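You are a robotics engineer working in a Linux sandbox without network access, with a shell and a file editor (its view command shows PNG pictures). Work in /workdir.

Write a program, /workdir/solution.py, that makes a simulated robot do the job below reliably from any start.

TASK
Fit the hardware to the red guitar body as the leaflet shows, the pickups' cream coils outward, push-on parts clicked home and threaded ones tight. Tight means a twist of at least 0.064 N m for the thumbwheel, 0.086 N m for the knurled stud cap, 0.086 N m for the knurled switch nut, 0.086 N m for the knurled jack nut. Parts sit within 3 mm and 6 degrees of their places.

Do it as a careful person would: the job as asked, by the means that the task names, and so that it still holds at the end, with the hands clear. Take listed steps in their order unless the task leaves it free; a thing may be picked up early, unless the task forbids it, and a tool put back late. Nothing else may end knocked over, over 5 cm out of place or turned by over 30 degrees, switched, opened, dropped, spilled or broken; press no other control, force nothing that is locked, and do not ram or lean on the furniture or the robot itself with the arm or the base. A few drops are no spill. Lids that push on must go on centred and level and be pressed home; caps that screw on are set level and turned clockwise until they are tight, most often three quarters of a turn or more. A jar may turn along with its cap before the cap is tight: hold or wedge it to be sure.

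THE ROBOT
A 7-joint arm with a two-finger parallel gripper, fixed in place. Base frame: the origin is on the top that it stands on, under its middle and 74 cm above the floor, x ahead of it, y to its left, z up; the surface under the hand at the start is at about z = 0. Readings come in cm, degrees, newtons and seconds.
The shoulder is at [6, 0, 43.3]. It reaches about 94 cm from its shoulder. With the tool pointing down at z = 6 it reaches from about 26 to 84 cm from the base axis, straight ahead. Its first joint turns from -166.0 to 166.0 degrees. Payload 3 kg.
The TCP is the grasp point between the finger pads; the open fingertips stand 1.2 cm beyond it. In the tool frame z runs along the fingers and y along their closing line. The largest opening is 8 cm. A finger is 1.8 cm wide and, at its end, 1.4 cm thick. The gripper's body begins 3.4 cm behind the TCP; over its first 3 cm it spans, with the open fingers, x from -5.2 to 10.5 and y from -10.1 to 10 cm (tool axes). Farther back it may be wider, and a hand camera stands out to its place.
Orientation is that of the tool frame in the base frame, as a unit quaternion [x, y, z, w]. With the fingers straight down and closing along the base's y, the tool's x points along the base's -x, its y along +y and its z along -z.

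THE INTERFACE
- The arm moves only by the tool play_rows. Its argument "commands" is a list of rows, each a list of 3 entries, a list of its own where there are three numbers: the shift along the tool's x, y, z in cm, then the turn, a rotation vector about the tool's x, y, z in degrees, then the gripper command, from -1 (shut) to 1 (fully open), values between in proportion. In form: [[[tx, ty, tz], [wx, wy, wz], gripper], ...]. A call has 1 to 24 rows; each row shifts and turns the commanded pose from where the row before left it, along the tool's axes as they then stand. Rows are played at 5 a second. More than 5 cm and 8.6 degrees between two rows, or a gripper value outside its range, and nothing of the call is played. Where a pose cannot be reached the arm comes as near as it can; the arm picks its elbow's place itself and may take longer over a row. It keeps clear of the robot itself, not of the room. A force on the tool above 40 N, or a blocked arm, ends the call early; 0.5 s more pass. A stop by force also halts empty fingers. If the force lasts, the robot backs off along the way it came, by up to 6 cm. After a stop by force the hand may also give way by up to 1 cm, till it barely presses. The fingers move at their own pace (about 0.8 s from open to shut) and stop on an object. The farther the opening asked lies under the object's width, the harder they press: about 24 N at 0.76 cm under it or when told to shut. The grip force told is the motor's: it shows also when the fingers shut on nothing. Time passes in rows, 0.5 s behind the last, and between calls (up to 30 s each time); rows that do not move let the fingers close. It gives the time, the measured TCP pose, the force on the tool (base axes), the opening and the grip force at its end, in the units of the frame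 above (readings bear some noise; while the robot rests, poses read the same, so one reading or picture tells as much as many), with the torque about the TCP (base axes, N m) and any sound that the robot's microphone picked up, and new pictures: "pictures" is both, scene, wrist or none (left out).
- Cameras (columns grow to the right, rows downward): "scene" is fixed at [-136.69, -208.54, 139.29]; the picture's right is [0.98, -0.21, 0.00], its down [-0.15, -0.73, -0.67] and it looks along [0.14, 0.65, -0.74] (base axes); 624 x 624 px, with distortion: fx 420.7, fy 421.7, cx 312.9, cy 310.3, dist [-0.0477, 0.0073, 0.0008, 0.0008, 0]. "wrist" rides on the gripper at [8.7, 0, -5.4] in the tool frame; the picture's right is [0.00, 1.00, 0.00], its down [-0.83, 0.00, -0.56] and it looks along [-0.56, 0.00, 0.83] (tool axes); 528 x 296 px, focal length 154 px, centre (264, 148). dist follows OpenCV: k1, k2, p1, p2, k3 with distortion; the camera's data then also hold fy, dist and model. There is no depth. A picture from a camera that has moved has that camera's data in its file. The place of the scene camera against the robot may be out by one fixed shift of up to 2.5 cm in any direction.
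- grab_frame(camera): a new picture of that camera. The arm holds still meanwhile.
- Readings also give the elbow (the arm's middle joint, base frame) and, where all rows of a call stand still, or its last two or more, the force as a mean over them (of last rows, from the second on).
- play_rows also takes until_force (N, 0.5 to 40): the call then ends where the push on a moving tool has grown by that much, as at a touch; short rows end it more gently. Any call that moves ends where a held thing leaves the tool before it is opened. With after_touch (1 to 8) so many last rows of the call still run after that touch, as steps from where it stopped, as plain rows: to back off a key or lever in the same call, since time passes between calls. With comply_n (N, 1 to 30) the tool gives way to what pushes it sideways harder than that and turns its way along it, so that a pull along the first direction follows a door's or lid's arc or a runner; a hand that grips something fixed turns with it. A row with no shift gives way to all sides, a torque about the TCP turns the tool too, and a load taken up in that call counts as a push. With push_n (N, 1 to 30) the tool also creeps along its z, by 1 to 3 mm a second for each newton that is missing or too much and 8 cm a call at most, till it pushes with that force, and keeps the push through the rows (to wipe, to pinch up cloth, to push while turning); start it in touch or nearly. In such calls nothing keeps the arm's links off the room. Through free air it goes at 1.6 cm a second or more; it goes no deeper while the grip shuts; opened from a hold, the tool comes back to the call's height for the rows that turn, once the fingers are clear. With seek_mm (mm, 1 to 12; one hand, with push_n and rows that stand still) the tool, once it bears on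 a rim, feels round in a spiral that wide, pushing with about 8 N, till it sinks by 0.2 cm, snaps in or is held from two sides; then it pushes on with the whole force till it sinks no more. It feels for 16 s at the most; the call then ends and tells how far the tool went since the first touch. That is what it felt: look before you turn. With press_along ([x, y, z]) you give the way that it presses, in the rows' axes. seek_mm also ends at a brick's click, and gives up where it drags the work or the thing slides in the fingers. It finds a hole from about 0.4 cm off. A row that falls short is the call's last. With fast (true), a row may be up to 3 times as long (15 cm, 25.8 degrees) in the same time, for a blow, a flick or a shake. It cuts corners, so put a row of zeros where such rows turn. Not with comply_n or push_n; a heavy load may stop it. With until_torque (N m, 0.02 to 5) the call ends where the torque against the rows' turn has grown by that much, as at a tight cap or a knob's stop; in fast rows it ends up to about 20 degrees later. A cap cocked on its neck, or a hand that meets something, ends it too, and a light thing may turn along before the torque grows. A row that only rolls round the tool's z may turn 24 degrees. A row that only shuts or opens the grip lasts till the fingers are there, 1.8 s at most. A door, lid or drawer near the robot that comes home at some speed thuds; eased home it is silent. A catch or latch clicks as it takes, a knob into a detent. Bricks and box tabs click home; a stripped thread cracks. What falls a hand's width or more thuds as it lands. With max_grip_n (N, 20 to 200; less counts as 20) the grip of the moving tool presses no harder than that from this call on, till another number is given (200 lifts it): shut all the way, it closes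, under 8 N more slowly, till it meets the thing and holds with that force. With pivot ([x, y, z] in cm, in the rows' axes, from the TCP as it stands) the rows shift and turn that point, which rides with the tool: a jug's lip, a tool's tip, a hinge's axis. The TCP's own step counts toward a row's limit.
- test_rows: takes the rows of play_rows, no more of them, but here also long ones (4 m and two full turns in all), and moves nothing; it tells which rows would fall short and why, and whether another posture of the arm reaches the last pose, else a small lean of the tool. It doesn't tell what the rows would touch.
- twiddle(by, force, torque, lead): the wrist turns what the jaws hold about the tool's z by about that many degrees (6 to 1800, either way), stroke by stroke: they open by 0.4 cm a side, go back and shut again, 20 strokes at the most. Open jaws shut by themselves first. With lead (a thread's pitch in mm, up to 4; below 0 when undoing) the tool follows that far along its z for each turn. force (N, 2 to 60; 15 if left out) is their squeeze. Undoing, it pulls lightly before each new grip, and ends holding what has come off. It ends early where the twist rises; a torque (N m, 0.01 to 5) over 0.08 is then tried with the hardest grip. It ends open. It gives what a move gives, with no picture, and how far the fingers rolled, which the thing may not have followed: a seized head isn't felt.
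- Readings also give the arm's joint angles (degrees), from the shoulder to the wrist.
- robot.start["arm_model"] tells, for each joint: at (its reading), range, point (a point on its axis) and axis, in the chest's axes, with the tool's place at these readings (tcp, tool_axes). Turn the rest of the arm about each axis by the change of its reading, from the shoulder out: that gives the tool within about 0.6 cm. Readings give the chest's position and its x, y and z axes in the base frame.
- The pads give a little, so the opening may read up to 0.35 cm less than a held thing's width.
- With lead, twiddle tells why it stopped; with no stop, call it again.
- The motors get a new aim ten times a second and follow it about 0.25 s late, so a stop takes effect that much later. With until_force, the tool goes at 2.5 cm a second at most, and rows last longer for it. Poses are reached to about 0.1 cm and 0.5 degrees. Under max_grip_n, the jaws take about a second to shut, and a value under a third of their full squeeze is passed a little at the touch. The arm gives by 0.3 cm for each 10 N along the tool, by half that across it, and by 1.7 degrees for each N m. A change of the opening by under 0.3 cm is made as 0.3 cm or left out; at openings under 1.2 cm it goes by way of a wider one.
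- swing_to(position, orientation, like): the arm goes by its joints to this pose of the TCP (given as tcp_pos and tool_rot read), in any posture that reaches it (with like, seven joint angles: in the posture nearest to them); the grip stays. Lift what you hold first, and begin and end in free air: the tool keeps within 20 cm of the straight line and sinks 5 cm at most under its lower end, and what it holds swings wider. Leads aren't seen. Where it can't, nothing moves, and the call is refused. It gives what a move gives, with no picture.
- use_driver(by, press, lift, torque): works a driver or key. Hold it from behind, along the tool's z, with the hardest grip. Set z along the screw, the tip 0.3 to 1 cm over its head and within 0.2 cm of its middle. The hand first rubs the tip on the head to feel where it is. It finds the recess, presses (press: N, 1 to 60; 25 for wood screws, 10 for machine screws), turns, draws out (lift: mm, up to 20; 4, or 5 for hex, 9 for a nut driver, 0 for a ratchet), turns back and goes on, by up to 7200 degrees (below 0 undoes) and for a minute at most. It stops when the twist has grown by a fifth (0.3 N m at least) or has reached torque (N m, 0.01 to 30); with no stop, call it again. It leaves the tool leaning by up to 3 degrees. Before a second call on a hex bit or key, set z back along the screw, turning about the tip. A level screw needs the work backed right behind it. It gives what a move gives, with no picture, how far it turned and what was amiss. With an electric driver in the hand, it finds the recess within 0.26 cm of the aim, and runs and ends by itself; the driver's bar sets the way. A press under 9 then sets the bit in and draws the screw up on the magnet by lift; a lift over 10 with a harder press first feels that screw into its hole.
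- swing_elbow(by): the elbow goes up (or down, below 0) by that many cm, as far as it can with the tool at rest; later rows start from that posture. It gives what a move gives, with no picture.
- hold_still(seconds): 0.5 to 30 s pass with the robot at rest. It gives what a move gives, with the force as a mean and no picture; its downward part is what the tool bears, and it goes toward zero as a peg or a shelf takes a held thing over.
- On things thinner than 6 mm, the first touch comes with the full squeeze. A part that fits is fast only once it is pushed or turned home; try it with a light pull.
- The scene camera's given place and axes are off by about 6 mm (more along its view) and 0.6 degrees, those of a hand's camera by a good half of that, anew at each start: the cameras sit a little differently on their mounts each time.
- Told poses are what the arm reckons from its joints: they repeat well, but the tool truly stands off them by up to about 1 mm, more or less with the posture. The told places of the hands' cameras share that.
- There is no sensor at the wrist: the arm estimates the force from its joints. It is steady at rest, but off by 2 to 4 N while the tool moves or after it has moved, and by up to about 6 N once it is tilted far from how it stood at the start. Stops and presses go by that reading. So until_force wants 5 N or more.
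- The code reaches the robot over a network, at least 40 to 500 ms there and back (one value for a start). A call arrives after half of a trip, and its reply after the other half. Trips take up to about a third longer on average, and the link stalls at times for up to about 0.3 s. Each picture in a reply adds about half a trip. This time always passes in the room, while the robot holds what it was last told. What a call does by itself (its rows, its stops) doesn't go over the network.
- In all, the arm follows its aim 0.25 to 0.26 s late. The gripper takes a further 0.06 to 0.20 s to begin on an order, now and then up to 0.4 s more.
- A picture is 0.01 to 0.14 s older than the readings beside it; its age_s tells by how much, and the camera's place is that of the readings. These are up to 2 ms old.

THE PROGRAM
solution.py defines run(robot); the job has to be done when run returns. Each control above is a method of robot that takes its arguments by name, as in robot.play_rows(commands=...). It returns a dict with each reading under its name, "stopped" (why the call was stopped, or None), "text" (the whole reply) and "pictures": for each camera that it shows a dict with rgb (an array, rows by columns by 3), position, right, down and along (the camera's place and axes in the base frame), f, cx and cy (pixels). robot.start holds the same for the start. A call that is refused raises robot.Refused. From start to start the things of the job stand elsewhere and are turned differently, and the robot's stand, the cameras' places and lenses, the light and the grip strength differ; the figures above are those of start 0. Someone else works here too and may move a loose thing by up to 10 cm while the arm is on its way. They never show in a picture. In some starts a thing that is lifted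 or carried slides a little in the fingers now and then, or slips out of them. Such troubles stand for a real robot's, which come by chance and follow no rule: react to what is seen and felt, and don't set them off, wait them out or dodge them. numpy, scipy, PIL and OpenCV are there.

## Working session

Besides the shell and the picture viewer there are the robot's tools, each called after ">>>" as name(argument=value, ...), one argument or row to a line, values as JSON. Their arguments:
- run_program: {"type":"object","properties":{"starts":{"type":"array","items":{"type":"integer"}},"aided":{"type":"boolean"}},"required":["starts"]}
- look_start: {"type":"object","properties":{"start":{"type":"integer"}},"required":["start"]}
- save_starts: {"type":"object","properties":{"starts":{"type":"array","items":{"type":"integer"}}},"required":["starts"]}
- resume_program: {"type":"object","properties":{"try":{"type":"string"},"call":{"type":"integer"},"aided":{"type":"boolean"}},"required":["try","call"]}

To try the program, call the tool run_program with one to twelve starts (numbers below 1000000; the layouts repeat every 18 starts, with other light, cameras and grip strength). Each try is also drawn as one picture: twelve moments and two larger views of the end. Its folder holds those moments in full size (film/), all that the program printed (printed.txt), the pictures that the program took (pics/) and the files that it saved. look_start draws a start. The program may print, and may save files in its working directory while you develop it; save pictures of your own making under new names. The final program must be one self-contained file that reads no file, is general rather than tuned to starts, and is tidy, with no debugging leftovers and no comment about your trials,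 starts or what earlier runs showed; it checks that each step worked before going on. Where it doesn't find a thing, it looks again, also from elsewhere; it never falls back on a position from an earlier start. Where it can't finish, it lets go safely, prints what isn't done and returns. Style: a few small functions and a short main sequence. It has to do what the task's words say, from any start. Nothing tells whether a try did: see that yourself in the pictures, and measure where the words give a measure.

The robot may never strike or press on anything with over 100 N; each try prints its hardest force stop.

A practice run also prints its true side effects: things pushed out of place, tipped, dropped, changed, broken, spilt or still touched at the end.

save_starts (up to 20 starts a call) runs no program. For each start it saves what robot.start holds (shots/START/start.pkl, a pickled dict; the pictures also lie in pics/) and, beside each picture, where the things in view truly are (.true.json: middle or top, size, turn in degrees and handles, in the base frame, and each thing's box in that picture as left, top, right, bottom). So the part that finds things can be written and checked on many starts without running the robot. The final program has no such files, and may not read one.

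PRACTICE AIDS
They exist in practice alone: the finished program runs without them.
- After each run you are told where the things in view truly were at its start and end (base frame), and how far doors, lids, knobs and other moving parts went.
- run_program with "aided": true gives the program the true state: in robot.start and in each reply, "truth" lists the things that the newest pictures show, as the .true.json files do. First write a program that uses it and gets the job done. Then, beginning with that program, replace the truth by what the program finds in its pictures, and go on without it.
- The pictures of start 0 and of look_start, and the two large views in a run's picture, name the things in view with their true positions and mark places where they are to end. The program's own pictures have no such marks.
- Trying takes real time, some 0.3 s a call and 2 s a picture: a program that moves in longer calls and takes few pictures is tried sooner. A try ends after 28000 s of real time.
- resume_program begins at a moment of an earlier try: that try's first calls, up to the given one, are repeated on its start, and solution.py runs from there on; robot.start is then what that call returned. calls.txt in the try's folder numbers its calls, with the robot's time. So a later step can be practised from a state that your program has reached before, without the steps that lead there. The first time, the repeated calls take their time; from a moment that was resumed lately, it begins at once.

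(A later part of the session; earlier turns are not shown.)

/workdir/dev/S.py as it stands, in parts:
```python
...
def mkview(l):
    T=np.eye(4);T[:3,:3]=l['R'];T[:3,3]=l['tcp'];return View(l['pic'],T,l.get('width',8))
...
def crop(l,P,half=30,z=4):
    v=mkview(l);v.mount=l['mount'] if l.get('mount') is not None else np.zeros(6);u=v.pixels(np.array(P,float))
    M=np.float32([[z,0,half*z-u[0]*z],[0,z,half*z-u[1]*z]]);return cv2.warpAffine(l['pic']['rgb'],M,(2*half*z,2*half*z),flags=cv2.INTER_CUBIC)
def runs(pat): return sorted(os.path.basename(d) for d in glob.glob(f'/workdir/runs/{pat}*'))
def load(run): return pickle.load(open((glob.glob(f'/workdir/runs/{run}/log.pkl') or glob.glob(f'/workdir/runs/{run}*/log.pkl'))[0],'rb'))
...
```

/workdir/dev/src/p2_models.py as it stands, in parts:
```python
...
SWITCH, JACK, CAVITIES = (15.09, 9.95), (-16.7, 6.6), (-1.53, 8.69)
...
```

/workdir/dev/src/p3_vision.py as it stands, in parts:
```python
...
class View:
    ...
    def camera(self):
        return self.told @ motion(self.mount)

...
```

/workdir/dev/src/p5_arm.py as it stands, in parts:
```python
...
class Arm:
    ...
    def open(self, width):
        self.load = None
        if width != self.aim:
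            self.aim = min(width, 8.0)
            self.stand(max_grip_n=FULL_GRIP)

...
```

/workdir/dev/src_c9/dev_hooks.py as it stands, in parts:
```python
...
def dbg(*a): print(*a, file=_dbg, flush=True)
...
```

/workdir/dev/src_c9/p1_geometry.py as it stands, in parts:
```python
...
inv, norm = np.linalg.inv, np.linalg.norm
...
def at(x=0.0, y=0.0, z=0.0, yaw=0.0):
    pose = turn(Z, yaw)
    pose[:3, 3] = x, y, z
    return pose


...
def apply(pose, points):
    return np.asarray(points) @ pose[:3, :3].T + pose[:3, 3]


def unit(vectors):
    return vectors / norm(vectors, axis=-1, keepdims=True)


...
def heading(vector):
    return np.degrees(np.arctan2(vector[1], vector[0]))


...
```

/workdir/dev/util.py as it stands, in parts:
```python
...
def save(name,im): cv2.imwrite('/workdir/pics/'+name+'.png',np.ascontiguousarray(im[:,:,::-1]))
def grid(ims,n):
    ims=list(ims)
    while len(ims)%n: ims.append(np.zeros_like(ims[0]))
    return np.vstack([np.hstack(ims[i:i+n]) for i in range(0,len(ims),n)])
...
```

>>> run_program(
  starts=[20,23,26,31,33,34,35,39,42,50],
  aided=true,
)

```text
start 20: the program ran to its end; ended at 2758 s after 1311 calls; force stops 1, the hardest at 40 N; side effects: none; picture: runs/040_start20/film.png
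truly, at the start (base frame, cm): guitar body middle [30.7, 10.5, 3.2], turned -90.0 degrees; pickup middle [36.0, -40.4, 1.2], turned 64.0 degrees; pickup middle [53.9, -18.3, 1.2], turned 176.0 degrees; tailpiece middle [36.8, 60.8, 0.7], turned 21.0 degrees; control plate middle [39.2, 45.0, 1.8], turned -90.0 degrees; switch disc middle [33.2, 48.5, 1.8], turned -90.0 degrees; jack plate middle [33.3, 40.5, 1.8], turned -90.0 degrees; pickup ring middle [37.6, -23.5, 2.1], turned 0.0 degrees; pickup ring middle [43.5, -23.5, 2.1], turned 0.0 degrees; knurled stud cap middle [47.8, 44.9, 0.6], turned 101.0 degrees; leaflet middle [61.2, 12.2, 13.3], turned -92.0 degrees; parts board middle [33.7, 45.0, 1.1], turned -90.0 degrees
truly, at the end (base frame, cm): guitar body middle [30.5, 10.3, 3.2], turned -91.0 degrees; pickup middle [30.5, 12.0, 4.1], turned 89.0 degrees; pickup middle [30.3, 1.7, 4.1], turned -91.0 degrees; tailpiece middle [30.7, 20.9, 5.3], turned 179.0 degrees; saddle bridge middle [30.7, 16.3, 5.8], turned -1.0 degrees; control plate middle [19.9, 19.3, 4.3], turned -83.0 degrees; jack plate middle [37.4, 26.9, 4.3], turned -91.0 degrees; pickup ring middle [30.3, 1.7, 4.6], turned 89.0 degrees; pickup ring middle [30.5, 11.9, 4.6], turned 89.0 degrees; knurled stud cap middle [26.6, 21.0, 6.0], turned -42.0 degrees; thumbwheel middle [26.9, 16.3, 4.9], turned -32.0 degrees; knurled stud cap middle [34.8, 20.8, 6.0], turned 148.0 degrees; volume knob middle [20.6, 13.3, 5.3], turned -30.0 degrees; tone knob middle [19.1, 25.2, 5.3], turned -163.0 degrees; volume knob middle [19.6, 21.3, 5.3], turned 151.0 degrees; tone knob middle [20.1, 17.3, 5.3], turned -120.0 degrees
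At the pickup: the pickup slipped out of the fingers.
At the pickup ring: the pickup ring slipped out of the fingers.
At the jack plate: the jack plate slipped out of the fingers.
All the hardware is fitted.

start 23: the program ran to its end; ended at 2396 s after 1088 calls; force stops 1, the hardest at 40 N; side effects: none; picture: runs/040_start23/film.png
truly, at the start (base frame, cm): guitar body middle [30.1, 2.3, 3.2], turned -87.0 degrees; pickup middle [57.6, -35.3, 1.2], turned 57.0 degrees; pickup middle [22.7, -35.4, 1.2], turned 136.0 degrees; control plate middle [45.7, 40.0, 1.8], turned -91.0 degrees; jack plate middle [39.6, 35.6, 1.8], turned -91.0 degrees; pickup ring middle [37.8, -33.3, 2.1], turned 1.0 degrees; pickup ring middle [43.7, -33.2, 2.1], turned 1.0 degrees; knurled jack nut middle [34.1, 35.2, 2.0], turned -91.0 degrees; leaflet middle [59.7, -5.8, 13.3], turned -90.0 degrees; parts board middle [38.2, -33.3, 1.1], turned -89.0 degrees
truly, at the end (base frame, cm): guitar body middle [28.9, 5.2, 3.2], turned -110.0 degrees; pickup middle [26.0, -2.9, 4.1], turned -110.0 degrees; pickup middle [29.4, 6.7, 4.1], turned 70.0 degrees; tailpiece middle [32.5, 15.2, 5.3], turned -20.0 degrees; saddle bridge middle [31.0, 10.8, 5.8], turned 160.0 degrees; control plate middle [21.8, 17.2, 4.3], turned -102.0 degrees; jack plate middle [40.9, 18.7, 4.3], turned -111.0 degrees; pickup ring middle [26.0, -2.9, 4.6], turned 70.0 degrees; pickup ring middle [29.5, 6.7, 4.6], turned 70.0 degrees; knurled stud cap middle [28.7, 16.6, 6.0], turned -63.0 degrees; thumbwheel middle [27.5, 12.1, 4.9], turned -36.0 degrees; knurled stud cap middle [36.4, 13.8, 6.0], turned -106.0 degrees; volume knob middle [20.6, 11.3, 5.3], turned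 118.0 degrees; tone knob middle [23.1, 23.1, 5.3], turned -101.0 degrees; volume knob middle [22.2, 19.1, 5.3], turned -125.0 degrees; tone knob middle [21.4, 15.2, 5.3], turned 51.0 degrees
All the hardware is fitted.

start 26: the program ran to its end; ended at 2142 s after 1065 calls; force stops 5, the hardest at 40 N; side effects: none; picture: runs/040_start26/film.png
truly, at the start (base frame, cm): guitar body middle [30.2, -15.2, 3.2], turned -137.0 degrees; pickup middle [5.8, -33.2, 1.2], turned -45.0 degrees; pickup middle [-5.0, -47.8, 1.2], turned -153.0 degrees; tailpiece middle [45.5, 15.0, 0.7], turned 83.0 degrees; saddle bridge middle [62.1, 24.1, 0.7], turned -73.0 degrees; control plate middle [62.9, 1.4, 1.8], turned -135.0 degrees; switch disc middle [61.2, 8.1, 1.8], turned -135.0 degrees; jack plate middle [55.5, 2.5, 1.8], turned -135.0 degrees; pickup ring middle [11.0, -45.2, 2.1], turned -47.0 degrees; pickup ring middle [15.0, -49.5, 2.1], turned -47.0 degrees; knurled stud cap middle [44.1, 22.6, 0.6], turned -19.0 degrees; parts board middle [11.2, -45.5, 1.1], turned -137.0 degrees; leaflet middle [53.2, -34.3, 13.3], turned -136.0 degrees
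truly, at the end (base frame, cm): guitar body middle [29.8, -14.9, 3.2], turned -137.0 degrees; pickup middle [23.4, -20.8, 4.1], turned -137.0 degrees; pickup middle [31.0, -13.8, 4.1], turned 43.0 degrees; tailpiece middle [37.5, -7.8, 5.3], turned -47.0 degrees; saddle bridge middle [34.1, -10.9, 5.8], turned 133.0 degrees; control plate middle [28.9, -1.1, 4.3], turned 51.0 degrees; jack plate middle [46.6, -8.4, 4.3], turned -138.0 degrees; pickup ring middle [23.5, -20.8, 4.6], turned 43.0 degrees; pickup ring middle [30.9, -13.9, 4.6], turned 43.0 degrees; knurled stud cap middle [34.7, -4.7, 6.0], turned -171.0 degrees; thumbwheel middle [31.6, -8.1, 4.9], turned 70.0 degrees; knurled stud cap middle [40.3, -10.7, 6.0], turned 162.0 degrees; volume knob middle [25.1, -5.7, 5.3], turned -39.0 degrees; tone knob middle [27.6, -2.6, 5.3], turned 13.0 degrees; volume knob middle [30.1, 0.5, 5.3], turned -46.0 degrees; tone knob middle [32.7, 3.6, 5.3], turned 71.0 degrees
All the hardware is fitted.

start 31: the program ran to its end; ended at 2147 s after 1053 calls; force stops 1, the hardest at 40 N; side effects: none; picture: runs/040_start31/film.png
truly, at the start (base frame, cm): guitar body middle [31.2, 11.9, 3.2], turned -90.0 degrees; pickup middle [17.6, -26.7, 1.2], turned -71.0 degrees; pickup middle [29.2, -37.9, 1.2], turned -155.0 degrees; control plate middle [40.7, 49.9, 1.8], turned -98.0 degrees; switch disc middle [35.3, 54.2, 1.8], turned -98.0 degrees; jack plate middle [34.1, 46.3, 1.8], turned -98.0 degrees; pickup ring middle [35.7, -20.9, 2.1], turned -3.0 degrees; pickup ring middle [41.6, -21.2, 2.1], turned -3.0 degrees; thumbwheel middle [30.0, 56.5, 1.9], turned -98.0 degrees; thumbwheel middle [29.3, 51.5, 1.9], turned -98.0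 degrees; knurled stud cap middle [39.9, 37.4, 0.6], turned -15.0 degrees; volume knob middle [-2.6, -15.9, 0.7], turned -111.0 degrees; volume knob middle [2.3, -28.5, 0.7], turned -160.0 degrees; tone knob middle [22.3, -18.7, 0.7], turned -164.0 degrees; knurled jack nut middle [28.6, 46.6, 2.0], turned -98.0 degrees; parts board middle [35.3, 50.7, 1.1], turned -98.0 degrees
truly, at the end (base frame, cm): guitar body middle [31.1, 11.8, 3.2], turned -90.0 degrees; pickup middle [31.1, 3.1, 4.1], turned -91.0 degrees; pickup middle [31.2, 13.4, 4.1], turned 90.0 degrees; tailpiece middle [31.2, 22.3, 5.3], turned -1.0 degrees; saddle bridge middle [31.2, 17.7, 5.8], turned 0.0 degrees; control plate middle [20.4, 20.6, 4.3], turned 98.0 degrees; jack plate middle [37.8, 28.5, 4.3], turned -91.0 degrees; pickup ring middle [31.1, 3.1, 4.6], turned 90.0 degrees; pickup ring middle [31.1, 13.3, 4.6], turned 90.0 degrees; knurled stud cap middle [27.1, 22.4, 6.0], turned 166.0 degrees; thumbwheel middle [27.5, 17.8, 4.9], turned -38.0 degrees; volume knob middle [21.2, 14.7, 5.3], turned -50.0 degrees; tone knob middle [20.7, 18.6, 5.3], turned 70.0 degrees; volume knob middle [20.1, 22.6, 5.3], turned -130.0 degrees; tone knob middle [19.6, 26.6, 5.3], turned 148.0 degrees; knurled jack nut middle [37.8, 28.5, 4.7], turned -143.0 degrees
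All the hardware is fitted.

start 33: the program ran to its end; ended at 2759 s after 1598 calls; force stops 2, the hardest at 40 N; side effects: none; picture: runs/040_start33/film.png
truly, at the start (base frame, cm): guitar body middle [32.7, 9.7, 3.2], turned -87.0 degrees; pickup middle [17.1, -18.1, 1.2], turned -63.0 degrees; pickup middle [22.4, -27.6, 1.2], turned -79.0 degrees; control plate middle [43.5, 45.5, 1.8], turned -90.0 degrees; switch disc middle [37.5, 49.0, 1.8], turned -90.0 degrees; jack plate middle [37.5, 41.0, 1.8], turned -90.0 degrees; pickup ring middle [38.6, -27.3, 2.1], turned -11.0 degrees; pickup ring middle [44.4, -28.5, 2.1], turned -11.0 degrees; thumbwheel middle [32.0, 50.5, 1.9], turned -90.0 degrees; knurled stud cap middle [57.1, 49.8, 0.6], turned 73.0 degrees; thumbwheel middle [32.0, 45.5, 1.9], turned -90.0 degrees; knurled switch nut middle [33.7, -22.3, 2.0], turned -101.0 degrees; knurled jack nut middle [32.0, 40.5, 2.0], turned -90.0 degrees; leaflet middle [61.9, 17.9, 13.3], turned -89.0 degrees; parts board middle [38.0, 45.5, 1.1], turned -90.0 degrees
truly, at the end (base frame, cm): guitar body middle [32.7, 10.0, 3.2], turned -95.0 degrees; pickup middle [32.0, 1.4, 4.1], turned -95.0 degrees; pickup middle [32.8, 11.7, 4.1], turned 86.0 degrees; tailpiece middle [33.6, 20.6, 5.3], turned 175.0 degrees; saddle bridge middle [33.3, 16.0, 5.8], turned -5.0 degrees; control plate middle [22.7, 19.7, 4.3], turned -87.0 degrees; jack plate middle [40.8, 26.2, 4.3], turned -95.0 degrees; pickup ring middle [32.0, 1.4, 4.6], turned 86.0 degrees; pickup ring middle [32.9, 11.6, 4.6], turned 86.0 degrees; knurled stud cap middle [37.7, 20.2, 6.0], turned -142.0 degrees; thumbwheel middle [29.5, 16.3, 4.9], turned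 -17.0 degrees; knurled stud cap middle [29.5, 20.9, 6.0], turned -74.0 degrees; volume knob middle [23.0, 13.7, 5.3], turned 178.0 degrees; tone knob middle [22.4, 25.7, 5.3], turned -114.0 degrees; volume knob middle [22.6, 21.7, 5.3], turned 66.0 degrees; tone knob middle [22.8, 17.7, 5.3], turned 167.0 degrees
At the black knob: the black knob slipped out of the fingers.
At the black knob: something is in the way of the fingers.
At the black knob: something is in the way of the fingers.
At the black knob: something is in the way of the fingers.
All the hardware is fitted.

start 34: the program ran to its end; ended at 2988 s after 1675 calls; force stops 1, the hardest at 40 N; side effects: none; picture: runs/040_start34/film.png
truly, at the start (base frame, cm): guitar body middle [31.0, -9.0, 3.2], turned -90.0 degrees; pickup middle [15.7, -37.4, 1.2], turned -97.0 degrees; pickup middle [24.7, -61.7, 1.2], turned -9.0 degrees; control plate middle [44.5, 24.2, 1.8], turned -94.0 degrees; switch disc middle [38.7, 28.2, 1.8], turned -94.0 degrees; jack plate middle [38.1, 20.2, 1.8], turned -94.0 degrees; pickup ring middle [41.9, -42.5, 2.1], turned 13.0 degrees; pickup ring middle [47.6, -41.2, 2.1], turned 13.0 degrees; thumbwheel middle [33.3, 30.0, 1.9], turned -94.0 degrees; thumbwheel middle [33.0, 25.1, 1.9], turned -94.0 degrees; knurled jack nut middle [32.6, 20.1, 2.0], turned -94.0 degrees; parts board middle [39.0, 24.6, 1.1], turned -94.0 degrees
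truly, at the end (base frame, cm): guitar body middle [29.6, -9.6, 3.2], turned -116.0 degrees; pickup middle [25.9, -17.4, 4.1], turned -116.0 degrees; pickup middle [30.3, -8.1, 4.1], turned 64.0 degrees; tailpiece middle [34.2, -0.2, 5.3], turned -26.0 degrees; saddle bridge middle [32.2, -4.3, 5.8], turned -26.0 degrees; control plate middle [23.7, 3.0, 4.3], turned -108.0 degrees; jack plate middle [42.8, 2.5, 4.3], turned 154.0 degrees; pickup ring middle [25.8, -17.4, 4.6], turned 64.0 degrees; pickup ring middle [30.3, -8.2, 4.6], turned 64.0 degrees; knurled stud cap middle [30.5, 1.7, 6.0], turned 176.0 degrees; thumbwheel middle [28.9, -2.6, 4.9], turned 15.0 degrees; knurled stud cap middle [37.9, -1.9, 6.0], turned -150.0 degrees; volume knob middle [24.3, 4.9, 5.3], turned 51.0 degrees; tone knob middle [23.1, 1.1, 5.3], turned 20.0 degrees; tone knob middle [25.6, 8.7, 5.3], turned -76.0 degrees; knurled jack nut middle [42.9, 2.6, 4.7], turned 122.0 degrees
At the stud cap: the arm was stopped (the force on the tool passed its limit at 40 N (the readings are from after the stop); the commanded pose is now the measured one).
At the stud cap: the stud cap does not go onto its seat.
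At the black knob: the black knob slipped out of the fingers.
At the black knob: the black knob is not in sight.
At the black knob: the black knob is not in sight.
At the black knob: the black knob is not in sight.
At the black knob: the black knob is not where it was.
At the black knob: the black knob is not in sight.
At the black knob: the black knob is not in sight.
Not fitted: black knob.

start 35: the program ran to its end; ended at 2719 s after 1199 calls; force stops 0; side effects: none; picture: runs/040_start35/film.png
truly, at the start (base frame, cm): guitar body middle [29.6, 21.2, 3.2], turned -93.0 degrees; pickup middle [16.8, -6.6, 1.2], turned -96.0 degrees; pickup middle [23.2, -14.6, 1.2], turned -105.0 degrees; tailpiece middle [20.9, 68.6, 0.7], turned -41.0 degrees; control plate middle [45.5, 59.7, 1.8], turned -84.0 degrees; jack plate middle [40.0, 54.6, 1.8], turned -84.0 degrees; pickup ring middle [38.5, -13.9, 2.1], turned -3.0 degrees; pickup ring middle [44.4, -14.2, 2.1], turned -3.0 degrees; tone knob middle [32.9, -27.4, 0.7], turned 166.0 degrees; switch tip middle [36.6, -29.8, 0.5], turned -56.0 degrees; leaflet middle [60.6, 17.0, 13.3], turned -92.0 degrees; parts board middle [38.9, -13.9, 1.1], turned -93.0 degrees
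truly, at the end (base frame, cm): guitar body middle [29.5, 21.1, 3.2], turned -92.0 degrees; pickup middle [29.2, 12.4, 4.1], turned -92.0 degrees; pickup middle [29.5, 22.7, 4.1], turned 87.0 degrees; tailpiece middle [30.0, 31.7, 5.3], turned -3.0 degrees; saddle bridge middle [29.7, 27.1, 5.8], turned -2.0 degrees; control plate middle [19.1, 30.3, 4.3], turned 96.0 degrees; jack plate middle [36.8, 37.6, 4.3], turned -92.0 degrees; pickup ring middle [29.1, 12.5, 4.6], turned 88.0 degrees; pickup ring middle [29.6, 22.7, 4.6], turned 87.0 degrees; thumbwheel middle [26.1, 27.2, 4.9], turned -43.0 degrees; knurled stud cap middle [25.9, 31.8, 6.0], turned 132.0 degrees; knurled stud cap middle [34.0, 31.5, 6.0], turned -137.0 degrees; volume knob middle [19.7, 24.4, 5.3], turned -174.0 degrees; tone knob middle [18.5, 36.3, 5.3], turned -77.0 degrees; volume knob middle [18.9, 32.3, 5.3], turned -163.0 degrees; tone knob middle [19.3, 28.3, 5.3], turned 4.0 degrees
At the switch tip: the switch tip does not go onto its seat.
All the hardware is fitted.

start 39: the program ran to its end; ended at 2799 s after 1559 calls; force stops 0; side effects: none; picture: runs/040_start39/film.png
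truly, at the start (base frame, cm): guitar body middle [29.8, -0.1, 3.2], turned -93.0 degrees; pickup middle [-1.7, -28.6, 1.2], turned 41.0 degrees; pickup middle [23.5, -36.2, 1.2], turned 91.0 degrees; control plate middle [50.5, 37.0, 1.8], turned -91.0 degrees; jack plate middle [44.4, 32.7, 1.8], turned -91.0 degrees; pickup ring middle [37.6, -33.5, 2.1], turned 0.0 degrees; pickup ring middle [43.5, -33.5, 2.1], turned 0.0 degrees; leaflet middle [59.3, -9.5, 13.3], turned -88.0 degrees; parts board middle [38.0, -33.5, 1.1], turned -90.0 degrees
truly, at the end (base frame, cm): guitar body middle [28.1, 3.3, 3.2], turned -115.0 degrees; pickup middle [24.4, -4.5, 4.1], turned -116.0 degrees; pickup middle [28.8, 4.7, 4.1], turned 64.0 degrees; tailpiece middle [32.6, 12.8, 5.3], turned 155.0 degrees; saddle bridge middle [30.7, 8.7, 5.8], turned -25.0 degrees; control plate middle [22.1, 15.8, 4.3], turned 73.0 degrees; jack plate middle [41.3, 15.6, 4.3], turned 154.0 degrees; pickup ring middle [24.4, -4.5, 4.6], turned 64.0 degrees; pickup ring middle [28.8, 4.7, 4.6], turned 64.0 degrees; knurled stud cap middle [28.9, 14.6, 6.0], turned -61.0 degrees; knurled stud cap middle [36.4, 11.0, 6.0], turned -59.0 degrees; volume knob middle [20.3, 10.1, 5.3], turned 66.0 degrees; tone knob middle [23.9, 21.5, 5.3], turned -35.0 degrees; volume knob middle [22.7, 17.7, 5.3], turned -107.0 degrees; tone knob middle [21.5, 13.9, 5.3], turned 31.0 degrees; knurled jack nut middle [41.3, 15.6, 4.7], turned -163.0 degrees
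At the switch tip: the switch tip does not go onto its seat.
At the switch tip: the switch tip does not go onto its seat.
At the switch tip: the switch tip slipped out of the fingers.
All the hardware is fitted.

start 42: the program ran to its end; ended at 2108 s after 1012 calls; force stops 0; side effects: none; picture: runs/040_start42/film.png
truly, at the start (base frame, cm): guitar body middle [32.3, -8.4, 3.2], turned -91.0 degrees; pickup middle [20.8, -36.4, 1.2], turned -92.0 degrees; pickup middle [22.3, -48.1, 1.2], turned -111.0 degrees; control plate middle [52.1, 25.6, 1.8], turned -90.0 degrees; switch disc middle [46.1, 29.1, 1.8], turned -90.0 degrees; jack plate middle [46.1, 21.1, 1.8], turned -90.0 degrees; pickup ring middle [43.4, -45.2, 2.1], turned 5.0 degrees; pickup ring middle [49.3, -44.7, 2.1], turned 5.0 degrees; thumbwheel middle [40.6, 30.6, 1.9], turned -90.0 degrees; thumbwheel middle [40.6, 25.6, 1.9], turned -90.0 degrees; knurled switch nut middle [37.2, -41.8, 2.0], turned -85.0 degrees; knurled jack nut middle [40.6, 20.6, 2.0], turned -90.0 degrees; leaflet middle [60.6, -8.8, 13.3], turned -90.0 degrees; parts board middle [46.6, 25.6, 1.1], turned -90.0 degrees
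truly, at the end (base frame, cm): guitar body middle [29.9, -10.0, 3.2], turned -115.0 degrees; pickup middle [20.8, -36.4, 1.2], turned -92.0 degrees; pickup middle [22.3, -48.1, 1.2], turned -111.0 degrees; tailpiece middle [34.3, -0.4, 5.3], turned -25.0 degrees; control plate middle [52.1, 25.6, 1.8], turned -90.0 degrees; switch disc middle [46.1, 29.1, 1.8], turned -90.0 degrees; jack plate middle [46.1, 21.1, 1.8], turned -90.0 degrees; pickup ring middle [43.4, -45.2, 2.1], turned 5.0 degrees; pickup ring middle [49.3, -44.7, 2.1], turned 5.0 degrees; thumbwheel middle [35.8, -6.1, 4.9], turned 95.0 degrees; knurled stud cap middle [38.1, -2.1, 6.0], turned -6.0 degrees; thumbwheel middle [29.1, -3.0, 4.9], turned 96.0 degrees; knurled stud cap middle [31.2, 1.0, 6.6], turned 36.0 degrees; volume knob middle [3.5, -24.8, 0.7], turned -118.0 degrees; tone knob middle [29.8, -48.4, 0.7], turned -143.0 degrees; volume knob middle [16.8, -55.1, 0.7], turned -11.0 degrees
One viewpoint is left out: the robot refused a move (it found no way there; nothing moved).
At the stud cap: the stud cap slipped out of the fingers.
At the stud cap: the stud cap does not go onto its seat.
At the stud cap: the stud cap does not go onto its seat.
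At the stud cap: something is in the way of the fingers.
At the stud cap: the stud cap is not in sight.
At the stud cap: the stud cap is not where it was.
Not fitted: stud cap, bridge, pickup, pickup, pickup ring, pickup ring, switch disc, switch nut, switch tip, jack plate, jack nut, control plate, cream knob, black knob, cream knob, black knob.

start 50: the program ran to its end; ended at 2826 s after 1249 calls; force stops 0; side effects: none; picture: runs/040_start50/film.png
truly, at the start (base frame, cm): guitar body middle [39.1, -5.6, 3.2], turned -133.0 degrees; pickup middle [6.1, -18.3, 1.2], turned 144.0 degrees; pickup middle [-10.9, -16.4, 1.2], turned -44.0 degrees; tailpiece middle [59.6, 27.0, 0.7], turned 169.0 degrees; saddle bridge middle [40.3, 27.9, 0.7], turned -15.0 degrees; control plate middle [70.0, 8.5, 1.8], turned -135.0 degrees; switch disc middle [68.2, 15.2, 1.8], turned -135.0 degrees; jack plate middle [62.6, 9.5, 1.8], turned -135.0 degrees; pickup ring middle [21.1, -32.7, 2.1], turned -47.0 degrees; pickup ring middle [25.1, -37.0, 2.1], turned -47.0 degrees; knurled stud cap middle [49.5, 28.7, 0.6], turned -33.0 degrees; knurled stud cap middle [43.7, 37.4, 0.6], turned 21.0 degrees; leaflet middle [59.9, -27.3, 13.3], turned -134.0 degrees; parts board middle [66.1, 12.4, 1.1], turned -135.0 degrees
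truly, at the end (base frame, cm): guitar body middle [38.9, -5.6, 3.2], turned -133.0 degrees; pickup middle [39.9, -4.4, 4.1], turned 47.0 degrees; pickup middle [33.1, -11.9, 4.1], turned -133.0 degrees; tailpiece middle [46.0, 2.2, 5.3], turned -43.0 degrees; saddle bridge middle [42.9, -1.2, 5.8], turned 138.0 degrees; control plate middle [36.9, 8.2, 4.3], turned 55.0 degrees; jack plate middle [55.1, 2.1, 4.3], turned -133.0 degrees; pickup ring middle [33.0, -11.9, 4.6], turned 47.0 degrees; pickup ring middle [39.9, -4.4, 4.6], turned 47.0 degrees; knurled stud cap middle [43.1, 4.9, 6.0], turned -82.0 degrees; knurled stud cap middle [49.1, -0.6, 6.0], turned -56.0 degrees; volume knob middle [33.5, 3.3, 5.3], turned 139.0 degrees; tone knob middle [35.8, 6.5, 5.3], turned -83.0 degrees; volume knob middle [38.1, 9.8, 5.3], turned 157.0 degrees; tone knob middle [40.4, 13.1, 5.3], turned 11.0 degrees; knurled jack nut middle [55.1, 2.2, 4.7], turned -166.0 degrees
At the pickup: something is in the way of the fingers.
All the hardware is fitted.
```

```bash
cd /workdir/dev; cat > t28.py <<'EOF'
import sys,re,glob
for d in sorted(glob.glob(f'/workdir/runs/{sys.argv[1]}*')):
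    t=open(d+'/dbg.txt').read()
    if 'step 12' not in t: continue
    seg=t[t.index('==== step 12'):t.find('==== step 13')]
    print('##',d.split('/')[-1])
    for x in seg.split('\n'):
        if x.startswith(('mouth','held 3','touch','sought','pressed','TROUBLE','click')) or x.startswith('body') and len(sys.argv)>2:
            x=re.sub(r'\s+',' ',x).replace('switch tip True False','').replace('support','s')
            print(x[:120],end='\n' if x.startswith(('pressed','TROUBLE')) else ' ; ')
    print()
EOF
python t28.py 040 | cut -c1-330
```

```text
## 040_start20
mouth [ 0.04 0.02 -0.11] ; held 3 [-0.02 -0. -0.03] [-0.01 -1.13 -0.01] s 0.46 | off [-0.1 -0. ] foot 0.82 yaw 100.4 tilt 1 ; touch  [0.04 0.03 0.08] ; pressed 1 [ 0.09 0. -0.77]
click touch [ 0.03 -0. 0.03] ; click 20.0 1 [-0.01 -0.03 -0.06] ; 
## 040_start23
mouth [0.07 0.06 0.04] ; held 3 [-0. 0. 0.] [-0. 0. -0.] s 0.0  ; touch  [0.04 0.02 0.27] ; pressed 1 [ 0.01 0. -0.71]
click touch [-0.01 -0.08 0.06] ; click 20.0 1 [-0.03 -0.02 -0.03] ; 
## 040_start26
mouth [-0.03 0.02 0.02] ; mouth [-0.04 -0.11 0.02] ; held 3 [-0.01 -0. 0.02] [-0. -0.66 -0. ] s 0.51 | off [0.14 0.14] foot 0.93 yaw 75.2 tilt 5 ; touch  [0.05 0.05 0.03] ; pressed 1 [ 0.1 0.04 -0.7 ]
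click touch [0.02 0.01 0.12] ; click 20.0 1 [ 0.04 -0.09 0.02] ; 
## 040_start31
mouth [-0.04 0.03 -0.06] ; held 3 [ 0. -0.01 -0.11] [-0.06 0.21 -0.08] s 0.5  ; touch  [-0.03 0.04 0.07] ; pressed 1 [-0.02 0.03 -0.74]
click touch [-0.04 -0.05 0.08] ; click 20.0 1 [ 0.04 -0.04 0. ] ; 
## 040_start33
mouth [-0.09 -0.13 0.02] ; mouth [ 0.05 -0.01 -0.03] ; held 3 [0. 0. 0.] [0. 0. 0.] s 0.0  ; touch  [-0.06 0.05 0.23] ; pressed 1 [ 0.02 0.05 -0.76]
click touch [0.03 0.01 0.08] ; click 20.0 1 [ 0.13 -0.01 -0.02] ; 
## 040_start34
mouth [ 0.02 0.02 -0.02] ; held 3 [-0. 0. -0.7] [-0. 0. 0.] s 0.0 | off [-0.07 0.04] foot 0.63 yaw 107.5 tilt 5 ; touch  [-0. -0.01 0.68] ; sought [-0.3 0.34 0.18] ; pressed 0 [-0.27 0.29 0.08]
held 3 [-0. 0. 0.] [-0. -0. -0.] s 0.0 | off [-0.18 0.11] foot 1.21 yaw 102.1 tilt 5 ; touch  [0.03 0.02 0.49] ; sought [ 0.15 0.01 -0.13] ; pressed 1 [ 0.07 0.03 -0.74]
click touch [-0. -0.01 0.04] ; click 20.0 1 [ 0.1 -0.11 -0.03] ; 
## 040_start35
mouth [-0.03 -0.05 0.08] ; held 3 [ 0.01 0. -0.05] [0. 0.35 0. ] s 0.53 | off [-0.14 0.16] foot 0.86 yaw 64.6 tilt 4 ; touch  [-0.01 -0.02 0.13] ; pressed 0 [ 0.32 -0.25 -0.05]
held 3 [-0.03 0. 0.04] [ 0.01 -1.22 0.02] s 0.36 | off [-0.09 0.11] foot 0.95 yaw 61.8 tilt 19 ; touch  [-0.02 -0.05 0.16] ; pressed 0 [ 0.15 -0.22 0.11]
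held 3 [-0. 0. 0.11] [ 0. -0.09 0. ] s 0.35 | off [-0.02 -0.03] foot 1.08 yaw 57.9 tilt 27 ; touch  [-0.03 0.02 0.14] ; pressed 0 [-0.14 0.04 -0.57]
TROUBLE the switch tip does not go onto its seat
mouth [-0.04 -0.05 -0.03] ; held 3 [-0.01 0. -0.04] [ 0. -0.81 -0. ] s 0.52 | off [-0.09 0.05] foot 0.82 yaw 116.5 tilt 6 ; touch  [-0.02 0.09 0.02] ; pressed 1 [ 0. 0.1 -0.73]
click touch [0.09 0.01 0.04] ; click 20.0 1 [ 0.02 -0.02 -0.05] ; 
## 040_start39
mouth [-0.06 -0.1 -0.06] ; held 3 [-0. 0. 0.] [ 0. -0. 0.] s 0.0  ; touch  [ 0. -0.12 0.24] ; pressed 0 [ 0.11 -0.2 0.17]
held 3 [0. 0. 0.] [ 0. -0. 0.] s 0.0  ; touch  [0.1 0.03 0.22] ; pressed 0 [ 0.12 0.02 -0.26]
held 3 [ 0. -0. 0.] [ 0. 0. -0.] s 0.0  ; touch  [-0.11 0.04 0.19] ; pressed 0 [ 0.08 0.1 -0.46]
TROUBLE the switch tip does not go onto its seat
mouth [-0.03 -0.09 0.04] ; held 3 [0. 0. 0.] [-0. -0. 0.] s 0.0  ; touch  [0.11 0.01 0.03] ; pressed 0 [ 0.1 0.05 -0.22]
held 3 [0. 0. 0.] [-0. -0. 0.] s 0.0  ; touch  [ 0.05 -0.03 0.21] ; pressed 0 [ 0.06 0.02 -0.21]
held 3 [-0. 0. 0.] [-0. -0. -0.] s 0.0  ; touch  [ 0.08 -0. 0.23] ; pressed 0 [ 0.09 0.05 -0.22]
TROUBLE the switch tip does not go onto its seat
mouth [0.08 0.01 0. ] ; held 3 [ 0. -0. 0.] [0. 0. 0.] s 0.0  ; touch  [-0.03 -0.04 0.21] ; pressed 0 [ 0.01 -0.19 0.15]
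held 3 [0. 0. 0.] [-0. 0. -0.] s 0.0  ; touch  [-0.06 -0.02 -0.14] ; pressed 0 [-0.1 0. -1.07]
held 3 [-0. 0. 0.] [-0. -0. -0.] s 0.0  ; touch  [ 0.06 -0.07 -0.25] ; TROUBLE the switch tip slipped out of the fingers
mouth [-0.08 0.02 -0.06] ; mouth [-0.03 0.01 0.04] ; held 3 [0. 0. 0.] [-0. -0. -0.] s 0.0  ; touch  [0.05 0.03 0.04] ; pressed 1 [ 0.02 0.07 -0.71]
click touch [0.03 0.05 0.07] ; click 20.0 1 [0.01 0.01 0.01] ; 
## 040_start50
mouth [-0.32 0.08 0.02] ; mouth [-0.11 0.03 0.07] ; mouth [-0.07 0.01 0.08] ; held 3 [-0.01 -0. 0.01] [-0. -0.72 -0. ] s 0.7 | off [0.03 0.03] foot 0.84 yaw -22.4 tilt 1 ; touch  [0.05 0.03 0.03] ; pressed 1 [ 0.08 -0.02 -0.76]
click touch [-0.02 0.01 0.07] ; click 20.0 1 [ 0.13 -0.12 -0.06] ; 
```

```bash
cd /workdir/dev; cat > t29.py <<'EOF'
from S import *
import sys
np.set_printoptions(precision=2,suppress=True,linewidth=200)
ims=[]
for r in sys.argv[1:]:
    L=load(r)
    for i,l in enumerate(L):
        if l['load'] and l['load'][0]=='switch tip' and l['by'][-1] in('aim','take'):
            v=mkview(l);v.mount=l['mount'];P=v.tool@l['load'][1]
            im=crop(l,P[:3,3]+P[:3,2]*.47,26,4).copy()
            t=[t for t in l['truth'] if t['name']=='switch tip'];b=[t for t in l['truth'] if t['name']=='guitar body']
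            cv2.putText(im,f"{r[-2:]} {i} {l['by'][-1]} {t[0]['tilt'] if t else ''}",(2,12),0,.45,(0,255,0));ims.append(im)
            if l['by'][-1]=='aim':
                print(r,i,'tool',v.tool[:3,3],v.tool[:3,2],'cam',v.camera[:3,3],'w',l['width'],'q',np.int32(l['q']),'body',l['body'][:2,3],round(heading(l['body'][:2,0]),1),b and (b[0]['centre'],b[0]['yaw']))
save('a',grid(ims[:30],6))
EOF
python t29.py 040_start39 040_start35
```

```text
040_start39 96 tool [ 31.63 -15.22  14.06] [-0.43  0.37 -0.82] cam [ 38.81 -21.78  13.38] w 0.83 q [ -39   16    6  149    3   48 -175] body [28.23  3.31] -115.2 ([28.2, 3.3, 3.2], -115.0)
040_start39 97 tool [ 31.59 -15.24  14.08] [-0.44  0.37 -0.82] cam [ 38.83 -21.76  13.4 ] w 0.86 q [ -39   16    6  149    2   49 -175] body [28.21  3.29] -115.2 ([28.1, 3.3, 3.2], -115.0)
040_start39 98 tool [ 31.59 -15.25  14.13] [-0.44  0.37 -0.82] cam [ 38.82 -21.79  13.44] w 0.86 q [ -40   16    7  149    2   49 -175] body [28.15  3.23] -115.2 ([28.1, 3.3, 3.2], -115.0)
040_start39 126 tool [ 31.36 -15.32  14.11] [-0.44  0.37 -0.82] cam [ 38.52 -21.94  13.38] w 0.83 q [ -39   16    5  149    3   49 -175] body [28.08  3.28] -115.4 ([28.1, 3.3, 3.2], -115.0)
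040_start39 127 tool [ 31.37 -15.32  14.06] [-0.43  0.37 -0.82] cam [ 38.53 -21.94  13.4 ] w 0.83 q [ -40   16    6  149    3   48 -175] body [28.07  3.23] -115.2 ([28.1, 3.3, 3.2], -115.0)
040_start39 128 tool [ 31.4  -15.22  14.11] [-0.44  0.37 -0.82] cam [ 38.56 -21.8   13.42] w 0.83 q [ -40   16    7  149    2   49 -175] body [28.13  3.26] -115.3 ([28.1, 3.3, 3.2], -115.0)
040_start39 158 tool [ 31.36 -15.27  14.06] [-0.44  0.37 -0.82] cam [ 38.6  -21.82  13.38] w 0.83 q [ -39   16    6  149    3   48 -175] body [28.08  3.27] -115.4 ([28.1, 3.3, 3.2], -115.0)
040_start39 159 tool [ 31.43 -15.32  14.1 ] [-0.43  0.37 -0.82] cam [ 38.61 -21.92  13.42] w 0.79 q [ -40   16    6  149    2   48 -175] body [28.11  3.22] -115.2 ([28.1, 3.3, 3.2], -115.0)
040_start39 160 tool [ 31.41 -15.25  14.04] [-0.44  0.37 -0.82] cam [ 38.6  -21.84  13.35] w 0.76 q [ -41   16    7  149    2   48 -175] body [28.07  3.21] -115.3 ([28.1, 3.3, 3.2], -115.0)
040_start39 197 tool [ 31.39 -15.2   14.04] [-0.44  0.37 -0.82] cam [ 38.57 -21.78  13.35] w 0.83 q [ -38   16    5  149    3   48 -175] body [28.09  3.26] -115.4 ([28.1, 3.3, 3.2], -115.0)
040_start35 92 tool [39.45  4.82 14.1 ] [-0.39  0.42 -0.82] cam [46.09 -2.56 13.65] w 0.79 q [   1   17   -1  147   36   46 -165] body [29.49 21.14] -92.5 ([29.5, 21.2, 3.2], -93.0)
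040_start35 93 tool [39.53  4.86 14.05] [-0.39  0.42 -0.82] cam [46.22 -2.47 13.56] w 0.77 q [   0   17    0  147   35   46 -165] body [29.46 21.13] -92.6 ([29.5, 21.2, 3.2], -93.0)
040_start35 94 tool [39.49  4.91 14.08] [-0.38  0.42 -0.82] cam [46.15 -2.45 13.67] w 0.81 q [  -1   17    1  148   35   45 -164] body [29.48 21.16] -92.6 ([29.5, 21.2, 3.2], -93.0)
040_start35 120 tool [39.48  4.84 14.05] [-0.39  0.42 -0.82] cam [46.12 -2.5  13.6 ] w 0.84 q [   2   17   -2  147   36   46 -165] body [29.54 21.16] -92.6 ([29.5, 21.2, 3.2], -93.0)
```

View /workdir/pics/a.png

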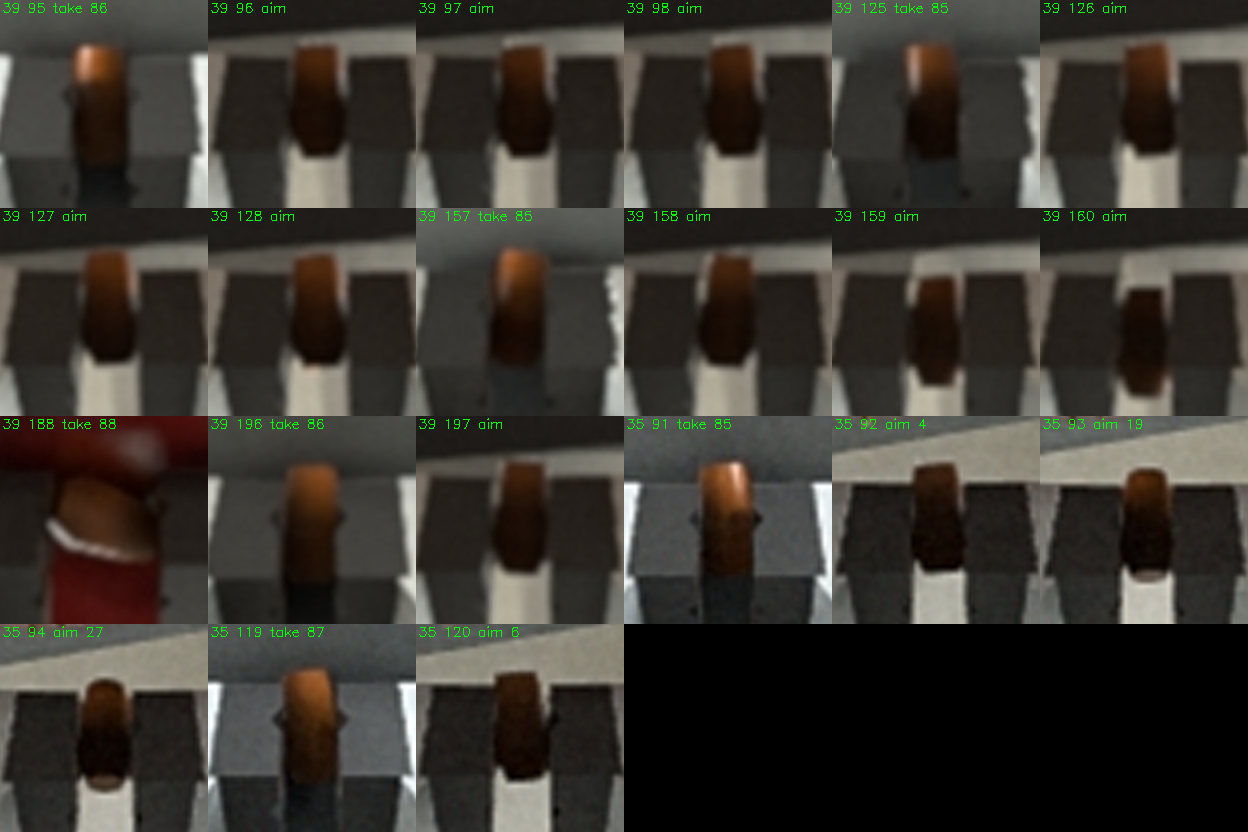

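```bash
cd /workdir/dev; cat > t30.py <<'EOF'
from S import *
import sys,re
np.set_printoptions(precision=2,suppress=True,linewidth=200)
for r in [r for p in sys.argv[1:] for r in runs(p)]:
    L=load(r)
    for i,l in enumerate(L[:-1]):
        if l['load'] and l['load'][0]=='switch tip' and l['by'][-1]=='aim' and L[i-1]['by'][-1]=='take':
            t=[t for t in l['truth'] if t['name']=='switch tip']
            v=mkview(l);P=v.tool@l['load'][1]
            nut=[t['centre'][:2] for m in L[max(0,i-9):i+1] if m['step']>=11 for t in m['truth'] if t['name'] in('switch disc','knurled switch nut') and t['centre'][2]>4]
            seat=(L[i+1]['body']@at(*SWITCH))[:2,3]
            a=unit(v.tool[:2,2]);F=np.array([a,(-a[1],a[0])])
            es=F@(seat-nut[-1]) if nut else None
            et=F@(apply(P,(0,0,.47))[:2]-t[0]['centre'][:2]) if t else None
            m=L[i-1];mt=[t for t in m['truth'] if t['name']=='switch tip'];Pm=mkview(m).tool@m['load'][1]
            print(r,'seat',es,'tip',et,'aim',et-es if t and nut else None,'tilt',t and t[0]['tilt'],'| at pinch',mt and (apply(Pm,(0,0,.47))-mt[0]['centre'],mt[0]['foot_top_z'],mt[0]['tilt']),m['tcp'],'dz',t and (apply(P,(0,0,.47))[2]-t[0]['centre'][2]).round(2))
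EOF
python t30.py 038 039 040 | sed 's/array//g'
```

```text
038_start1 seat [0.03 0.06] tip [ 0.09 -0.05] aim [ 0.07 -0.1 ] tilt 4 | at pinch (([ 0.04,  0.06, -0.03]), [-0.1, 1.2], 85) [ 11.77 -35.92   1.5 ] dz 0.06
038_start10 seat [-0.06 -0.03] tip [ 0.04 -0.02] aim [0.1 0. ] tilt 7 | at pinch (([ 0.01, -0.03, -0.13]), [-0.1, 1.3], 85) [ 10.46 -35.49   1.52] dz 0.09
038_start11 seat [0.02 0.21] tip None aim None tilt [] | at pinch (([-0.05,  0.  , -0.13]), [-0.1, 1.3], 84) [ 11.71 -21.17   1.53] dz []
038_start12 seat [ 0.08 -0.01] tip [ 0.18 -0.05] aim [ 0.1  -0.04] tilt 5 | at pinch (([ 0.17, -0.13, -0.13]), [0.0, 1.2], 85) [ 18.97 -37.56   1.58] dz 0.15
038_start12 seat [ 0.06 -0.03] tip [ 0.16 -0.08] aim [ 0.1  -0.05] tilt 6 | at pinch (([ 0.15,  0.07, -0.13]), [0.0, 1.2], 85) [ 28.21 -34.49   1.53] dz 0.06
038_start4 seat [0.07 0.  ] tip [0.16 0.01] aim [0.09 0.01] tilt 4 | at pinch (([ 0.04, -0.1 , -0.13]), [-0.1, 1.3], 85) [ 13.   -39.25   1.5 ] dz 0.05
039_start18 seat [-0.05  0.12] tip None aim None tilt [] | at pinch (([-0.09,  0.02, -0.02]), [-0.1, 1.2], 85) [ 43.5  -19.19   1.55] dz []
039_start25 seat [-0.   0.1] tip [-0.01  0.01] aim [-0.   -0.09] tilt 2 | at pinch (([-0.04, -0.12, -0.03]), [-0.2, 1.1], 86) [ 17.42 -21.69   1.6 ] dz 0.13
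039_start27 seat [0.03 0.03] tip [0.11 0.01] aim [ 0.08 -0.01] tilt 0 | at pinch (([-0.  , -0.05, -0.13]), [-0.1, 1.2], 85) [ 19.33 -38.25   1.55] dz 0.06
039_start32 seat [-0.25  0.09] tip [ 0.07 -0.01] aim [ 0.33 -0.1 ] tilt 0 | at pinch (([ 0.03,  0.01, -0.03]), [-0.1, 1.2], 85) [ -1.59 -39.25   1.54] dz -0.07
039_start32 seat [-0.09  0.24] tip [0.23 0.03] aim [ 0.32 -0.21] tilt 15 | at pinch (([ 0.01, -0.17, -0.23]), [0.1, 1.3], 85) [ -2.09 -40.53   1.62] dz 0.24
039_start32 seat [-0.08  0.07] tip [0.05 0.  ] aim [ 0.13 -0.07] tilt 2 | at pinch (([ 0.01,  0.01, -0.13]), [-0.1, 1.3], 87) [ -2.07 -40.57   1.58] dz -0.02
040_start20 seat [0.07 0.15] tip [0.06 0.07] aim [-0.01 -0.07] tilt 1 | at pinch (([-0.06,  0.06, -0.02]), [-0.1, 1.2], 85) [ 24.31 -32.12   1.47] dz -0.01
040_start23 seat [ 0.1  -0.05] tip None aim None tilt [] | at pinch (([-0.08,  0.01, -0.13]), [-0.1, 1.3], 85) [ 12.71 -47.22   1.53] dz []
040_start26 seat [0.03 0.05] tip [ 0.14 -0.14] aim [ 0.11 -0.19] tilt 5 | at pinch (([ 0.04, -0.01, -0.13]), [-0.1, 1.3], 85) [ -7.97 -40.38   1.6 ] dz 0.05
040_start31 seat [0.09 0.03] tip None aim None tilt [] | at pinch (([ 0.08, -0.08, -0.13]), [0.0, 1.2], 89) [ 33.05 -31.39   1.55] dz []
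040_start33 seat [0.1  0.07] tip None aim None tilt [] | at pinch (([-0.07, -0.  , -0.13]), [0.0, 1.2], 85) [ 22.28 -28.5    1.5 ] dz []
040_start34 seat [0.08 0.09] tip [0.08 0.04] aim [-0.01 -0.05] tilt 5 | at pinch (([-0.52, -0.15, -0.13]), [-0.1, 1.3], 83) [ 13.73 -47.57   1.53] dz 0.47
040_start35 seat [0.05 0.19] tip [ 0.22 -0.  ] aim [ 0.17 -0.19] tilt 4 | at pinch (([-0.06,  0.03, -0.23]), [-0.1, 1.4], 85) [ 36.89 -29.33   1.63] dz 0.05
040_start35 seat [0.06 0.19] tip [0.09 0.03] aim [ 0.04 -0.15] tilt 6 | at pinch (([-0.02,  0.06, -0.13]), [-0.2, 1.3], 87) [ 43.21 -30.11   1.57] dz 0.0
040_start39 seat [0.01 0.02] tip None aim None tilt [] | at pinch (([ 0.02, -0.03, -0.13]), [-0.1, 1.2], 86) [ 19.62 -46.06   1.57] dz []
040_start39 seat [0.01 0.08] tip None aim None tilt [] | at pinch (([ 0.07, -0.14, -0.13]), [-0.1, 1.3], 85) [ 16.11 -37.5    1.61] dz []
040_start39 seat [-0.02  0.07] tip None aim None tilt [] | at pinch (([ 0.03, -0.14, -0.03]), [-0.1, 1.2], 85) [ 16.16 -37.45   1.5 ] dz []
040_start39 seat [-0.01  0.06] tip None aim None tilt [] | at pinch (([-0.04,  0.04, -0.13]), [-0.1, 1.3], 86) [28.23 34.95  1.61] dz []
040_start50 seat [0.16 0.03] tip [ 0.03 -0.02] aim [-0.13 -0.05] tilt 1 | at pinch (([-0.  , -0.07, -0.03]), [-0.2, 1.3], 86) [ -2.14 -40.45   1.66] dz -0.03
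```

```bash
cd /workdir/dev; cat > t31.py <<'EOF'
from S import *
import sys,collections
np.set_printoptions(precision=3,suppress=True,linewidth=200)
D=collections.defaultdict(list)
for r in [r for p in sys.argv[1:] for r in runs(p)]:
    L=load(r)
    for i,l in enumerate(L[:-1]):
        if l['by'][-1] in('aim','over_seat') and l['step'] in(11,12) and L[i+1]['body'] is not None:
            nut=[t['centre'][:2] for m in L[max(0,i-3):i+4] if m['step']>=11 for t in m['truth'] if t['name'] in('knurled switch nut','switch disc') and t['centre'][2]>4 and t['centre'][2]<5.5]
            if not nut: continue
            B=L[i+1]['body'];e=apply(inv(B),(*np.median(nut,0),0))[:2]-SWITCH
            if norm(e)<.4: D[l['step'],l['by'][-1],r[:3]>'039'].append(e)
        if l['by'][-1]=='aim' and l['step']==11:
            t=[t for t in l['truth'] if t['name']=='knurled switch nut']
            if t: D['held nut true-est',].append(L[i+1]['body'][:2,:2].T@(t[0]['centre'][:2]-(mkview(l).tool@l['load'][1])[:2,3]))
for k,v in D.items(): print(k,len(v),np.mean(v,0),np.std(v,0))
EOF
python t31.py 035 038 039 040
```

```text
(11, 'aim', False) 20 [0.019 0.031] [0.072 0.065]
('held nut true-est',) 28 [0.006 0.024] [0.07  0.062]
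(11, 'over_seat', False) 20 [-0.004  0.042] [0.065 0.05 ]
(12, 'aim', False) 23 [-0.045  0.026] [0.086 0.077]
(11, 'aim', True) 9 [0.026 0.049] [0.062 0.048]
(11, 'over_seat', True) 9 [0.02  0.058] [0.045 0.057]
(12, 'aim', True) 22 [-0.019  0.066] [0.049 0.066]
```

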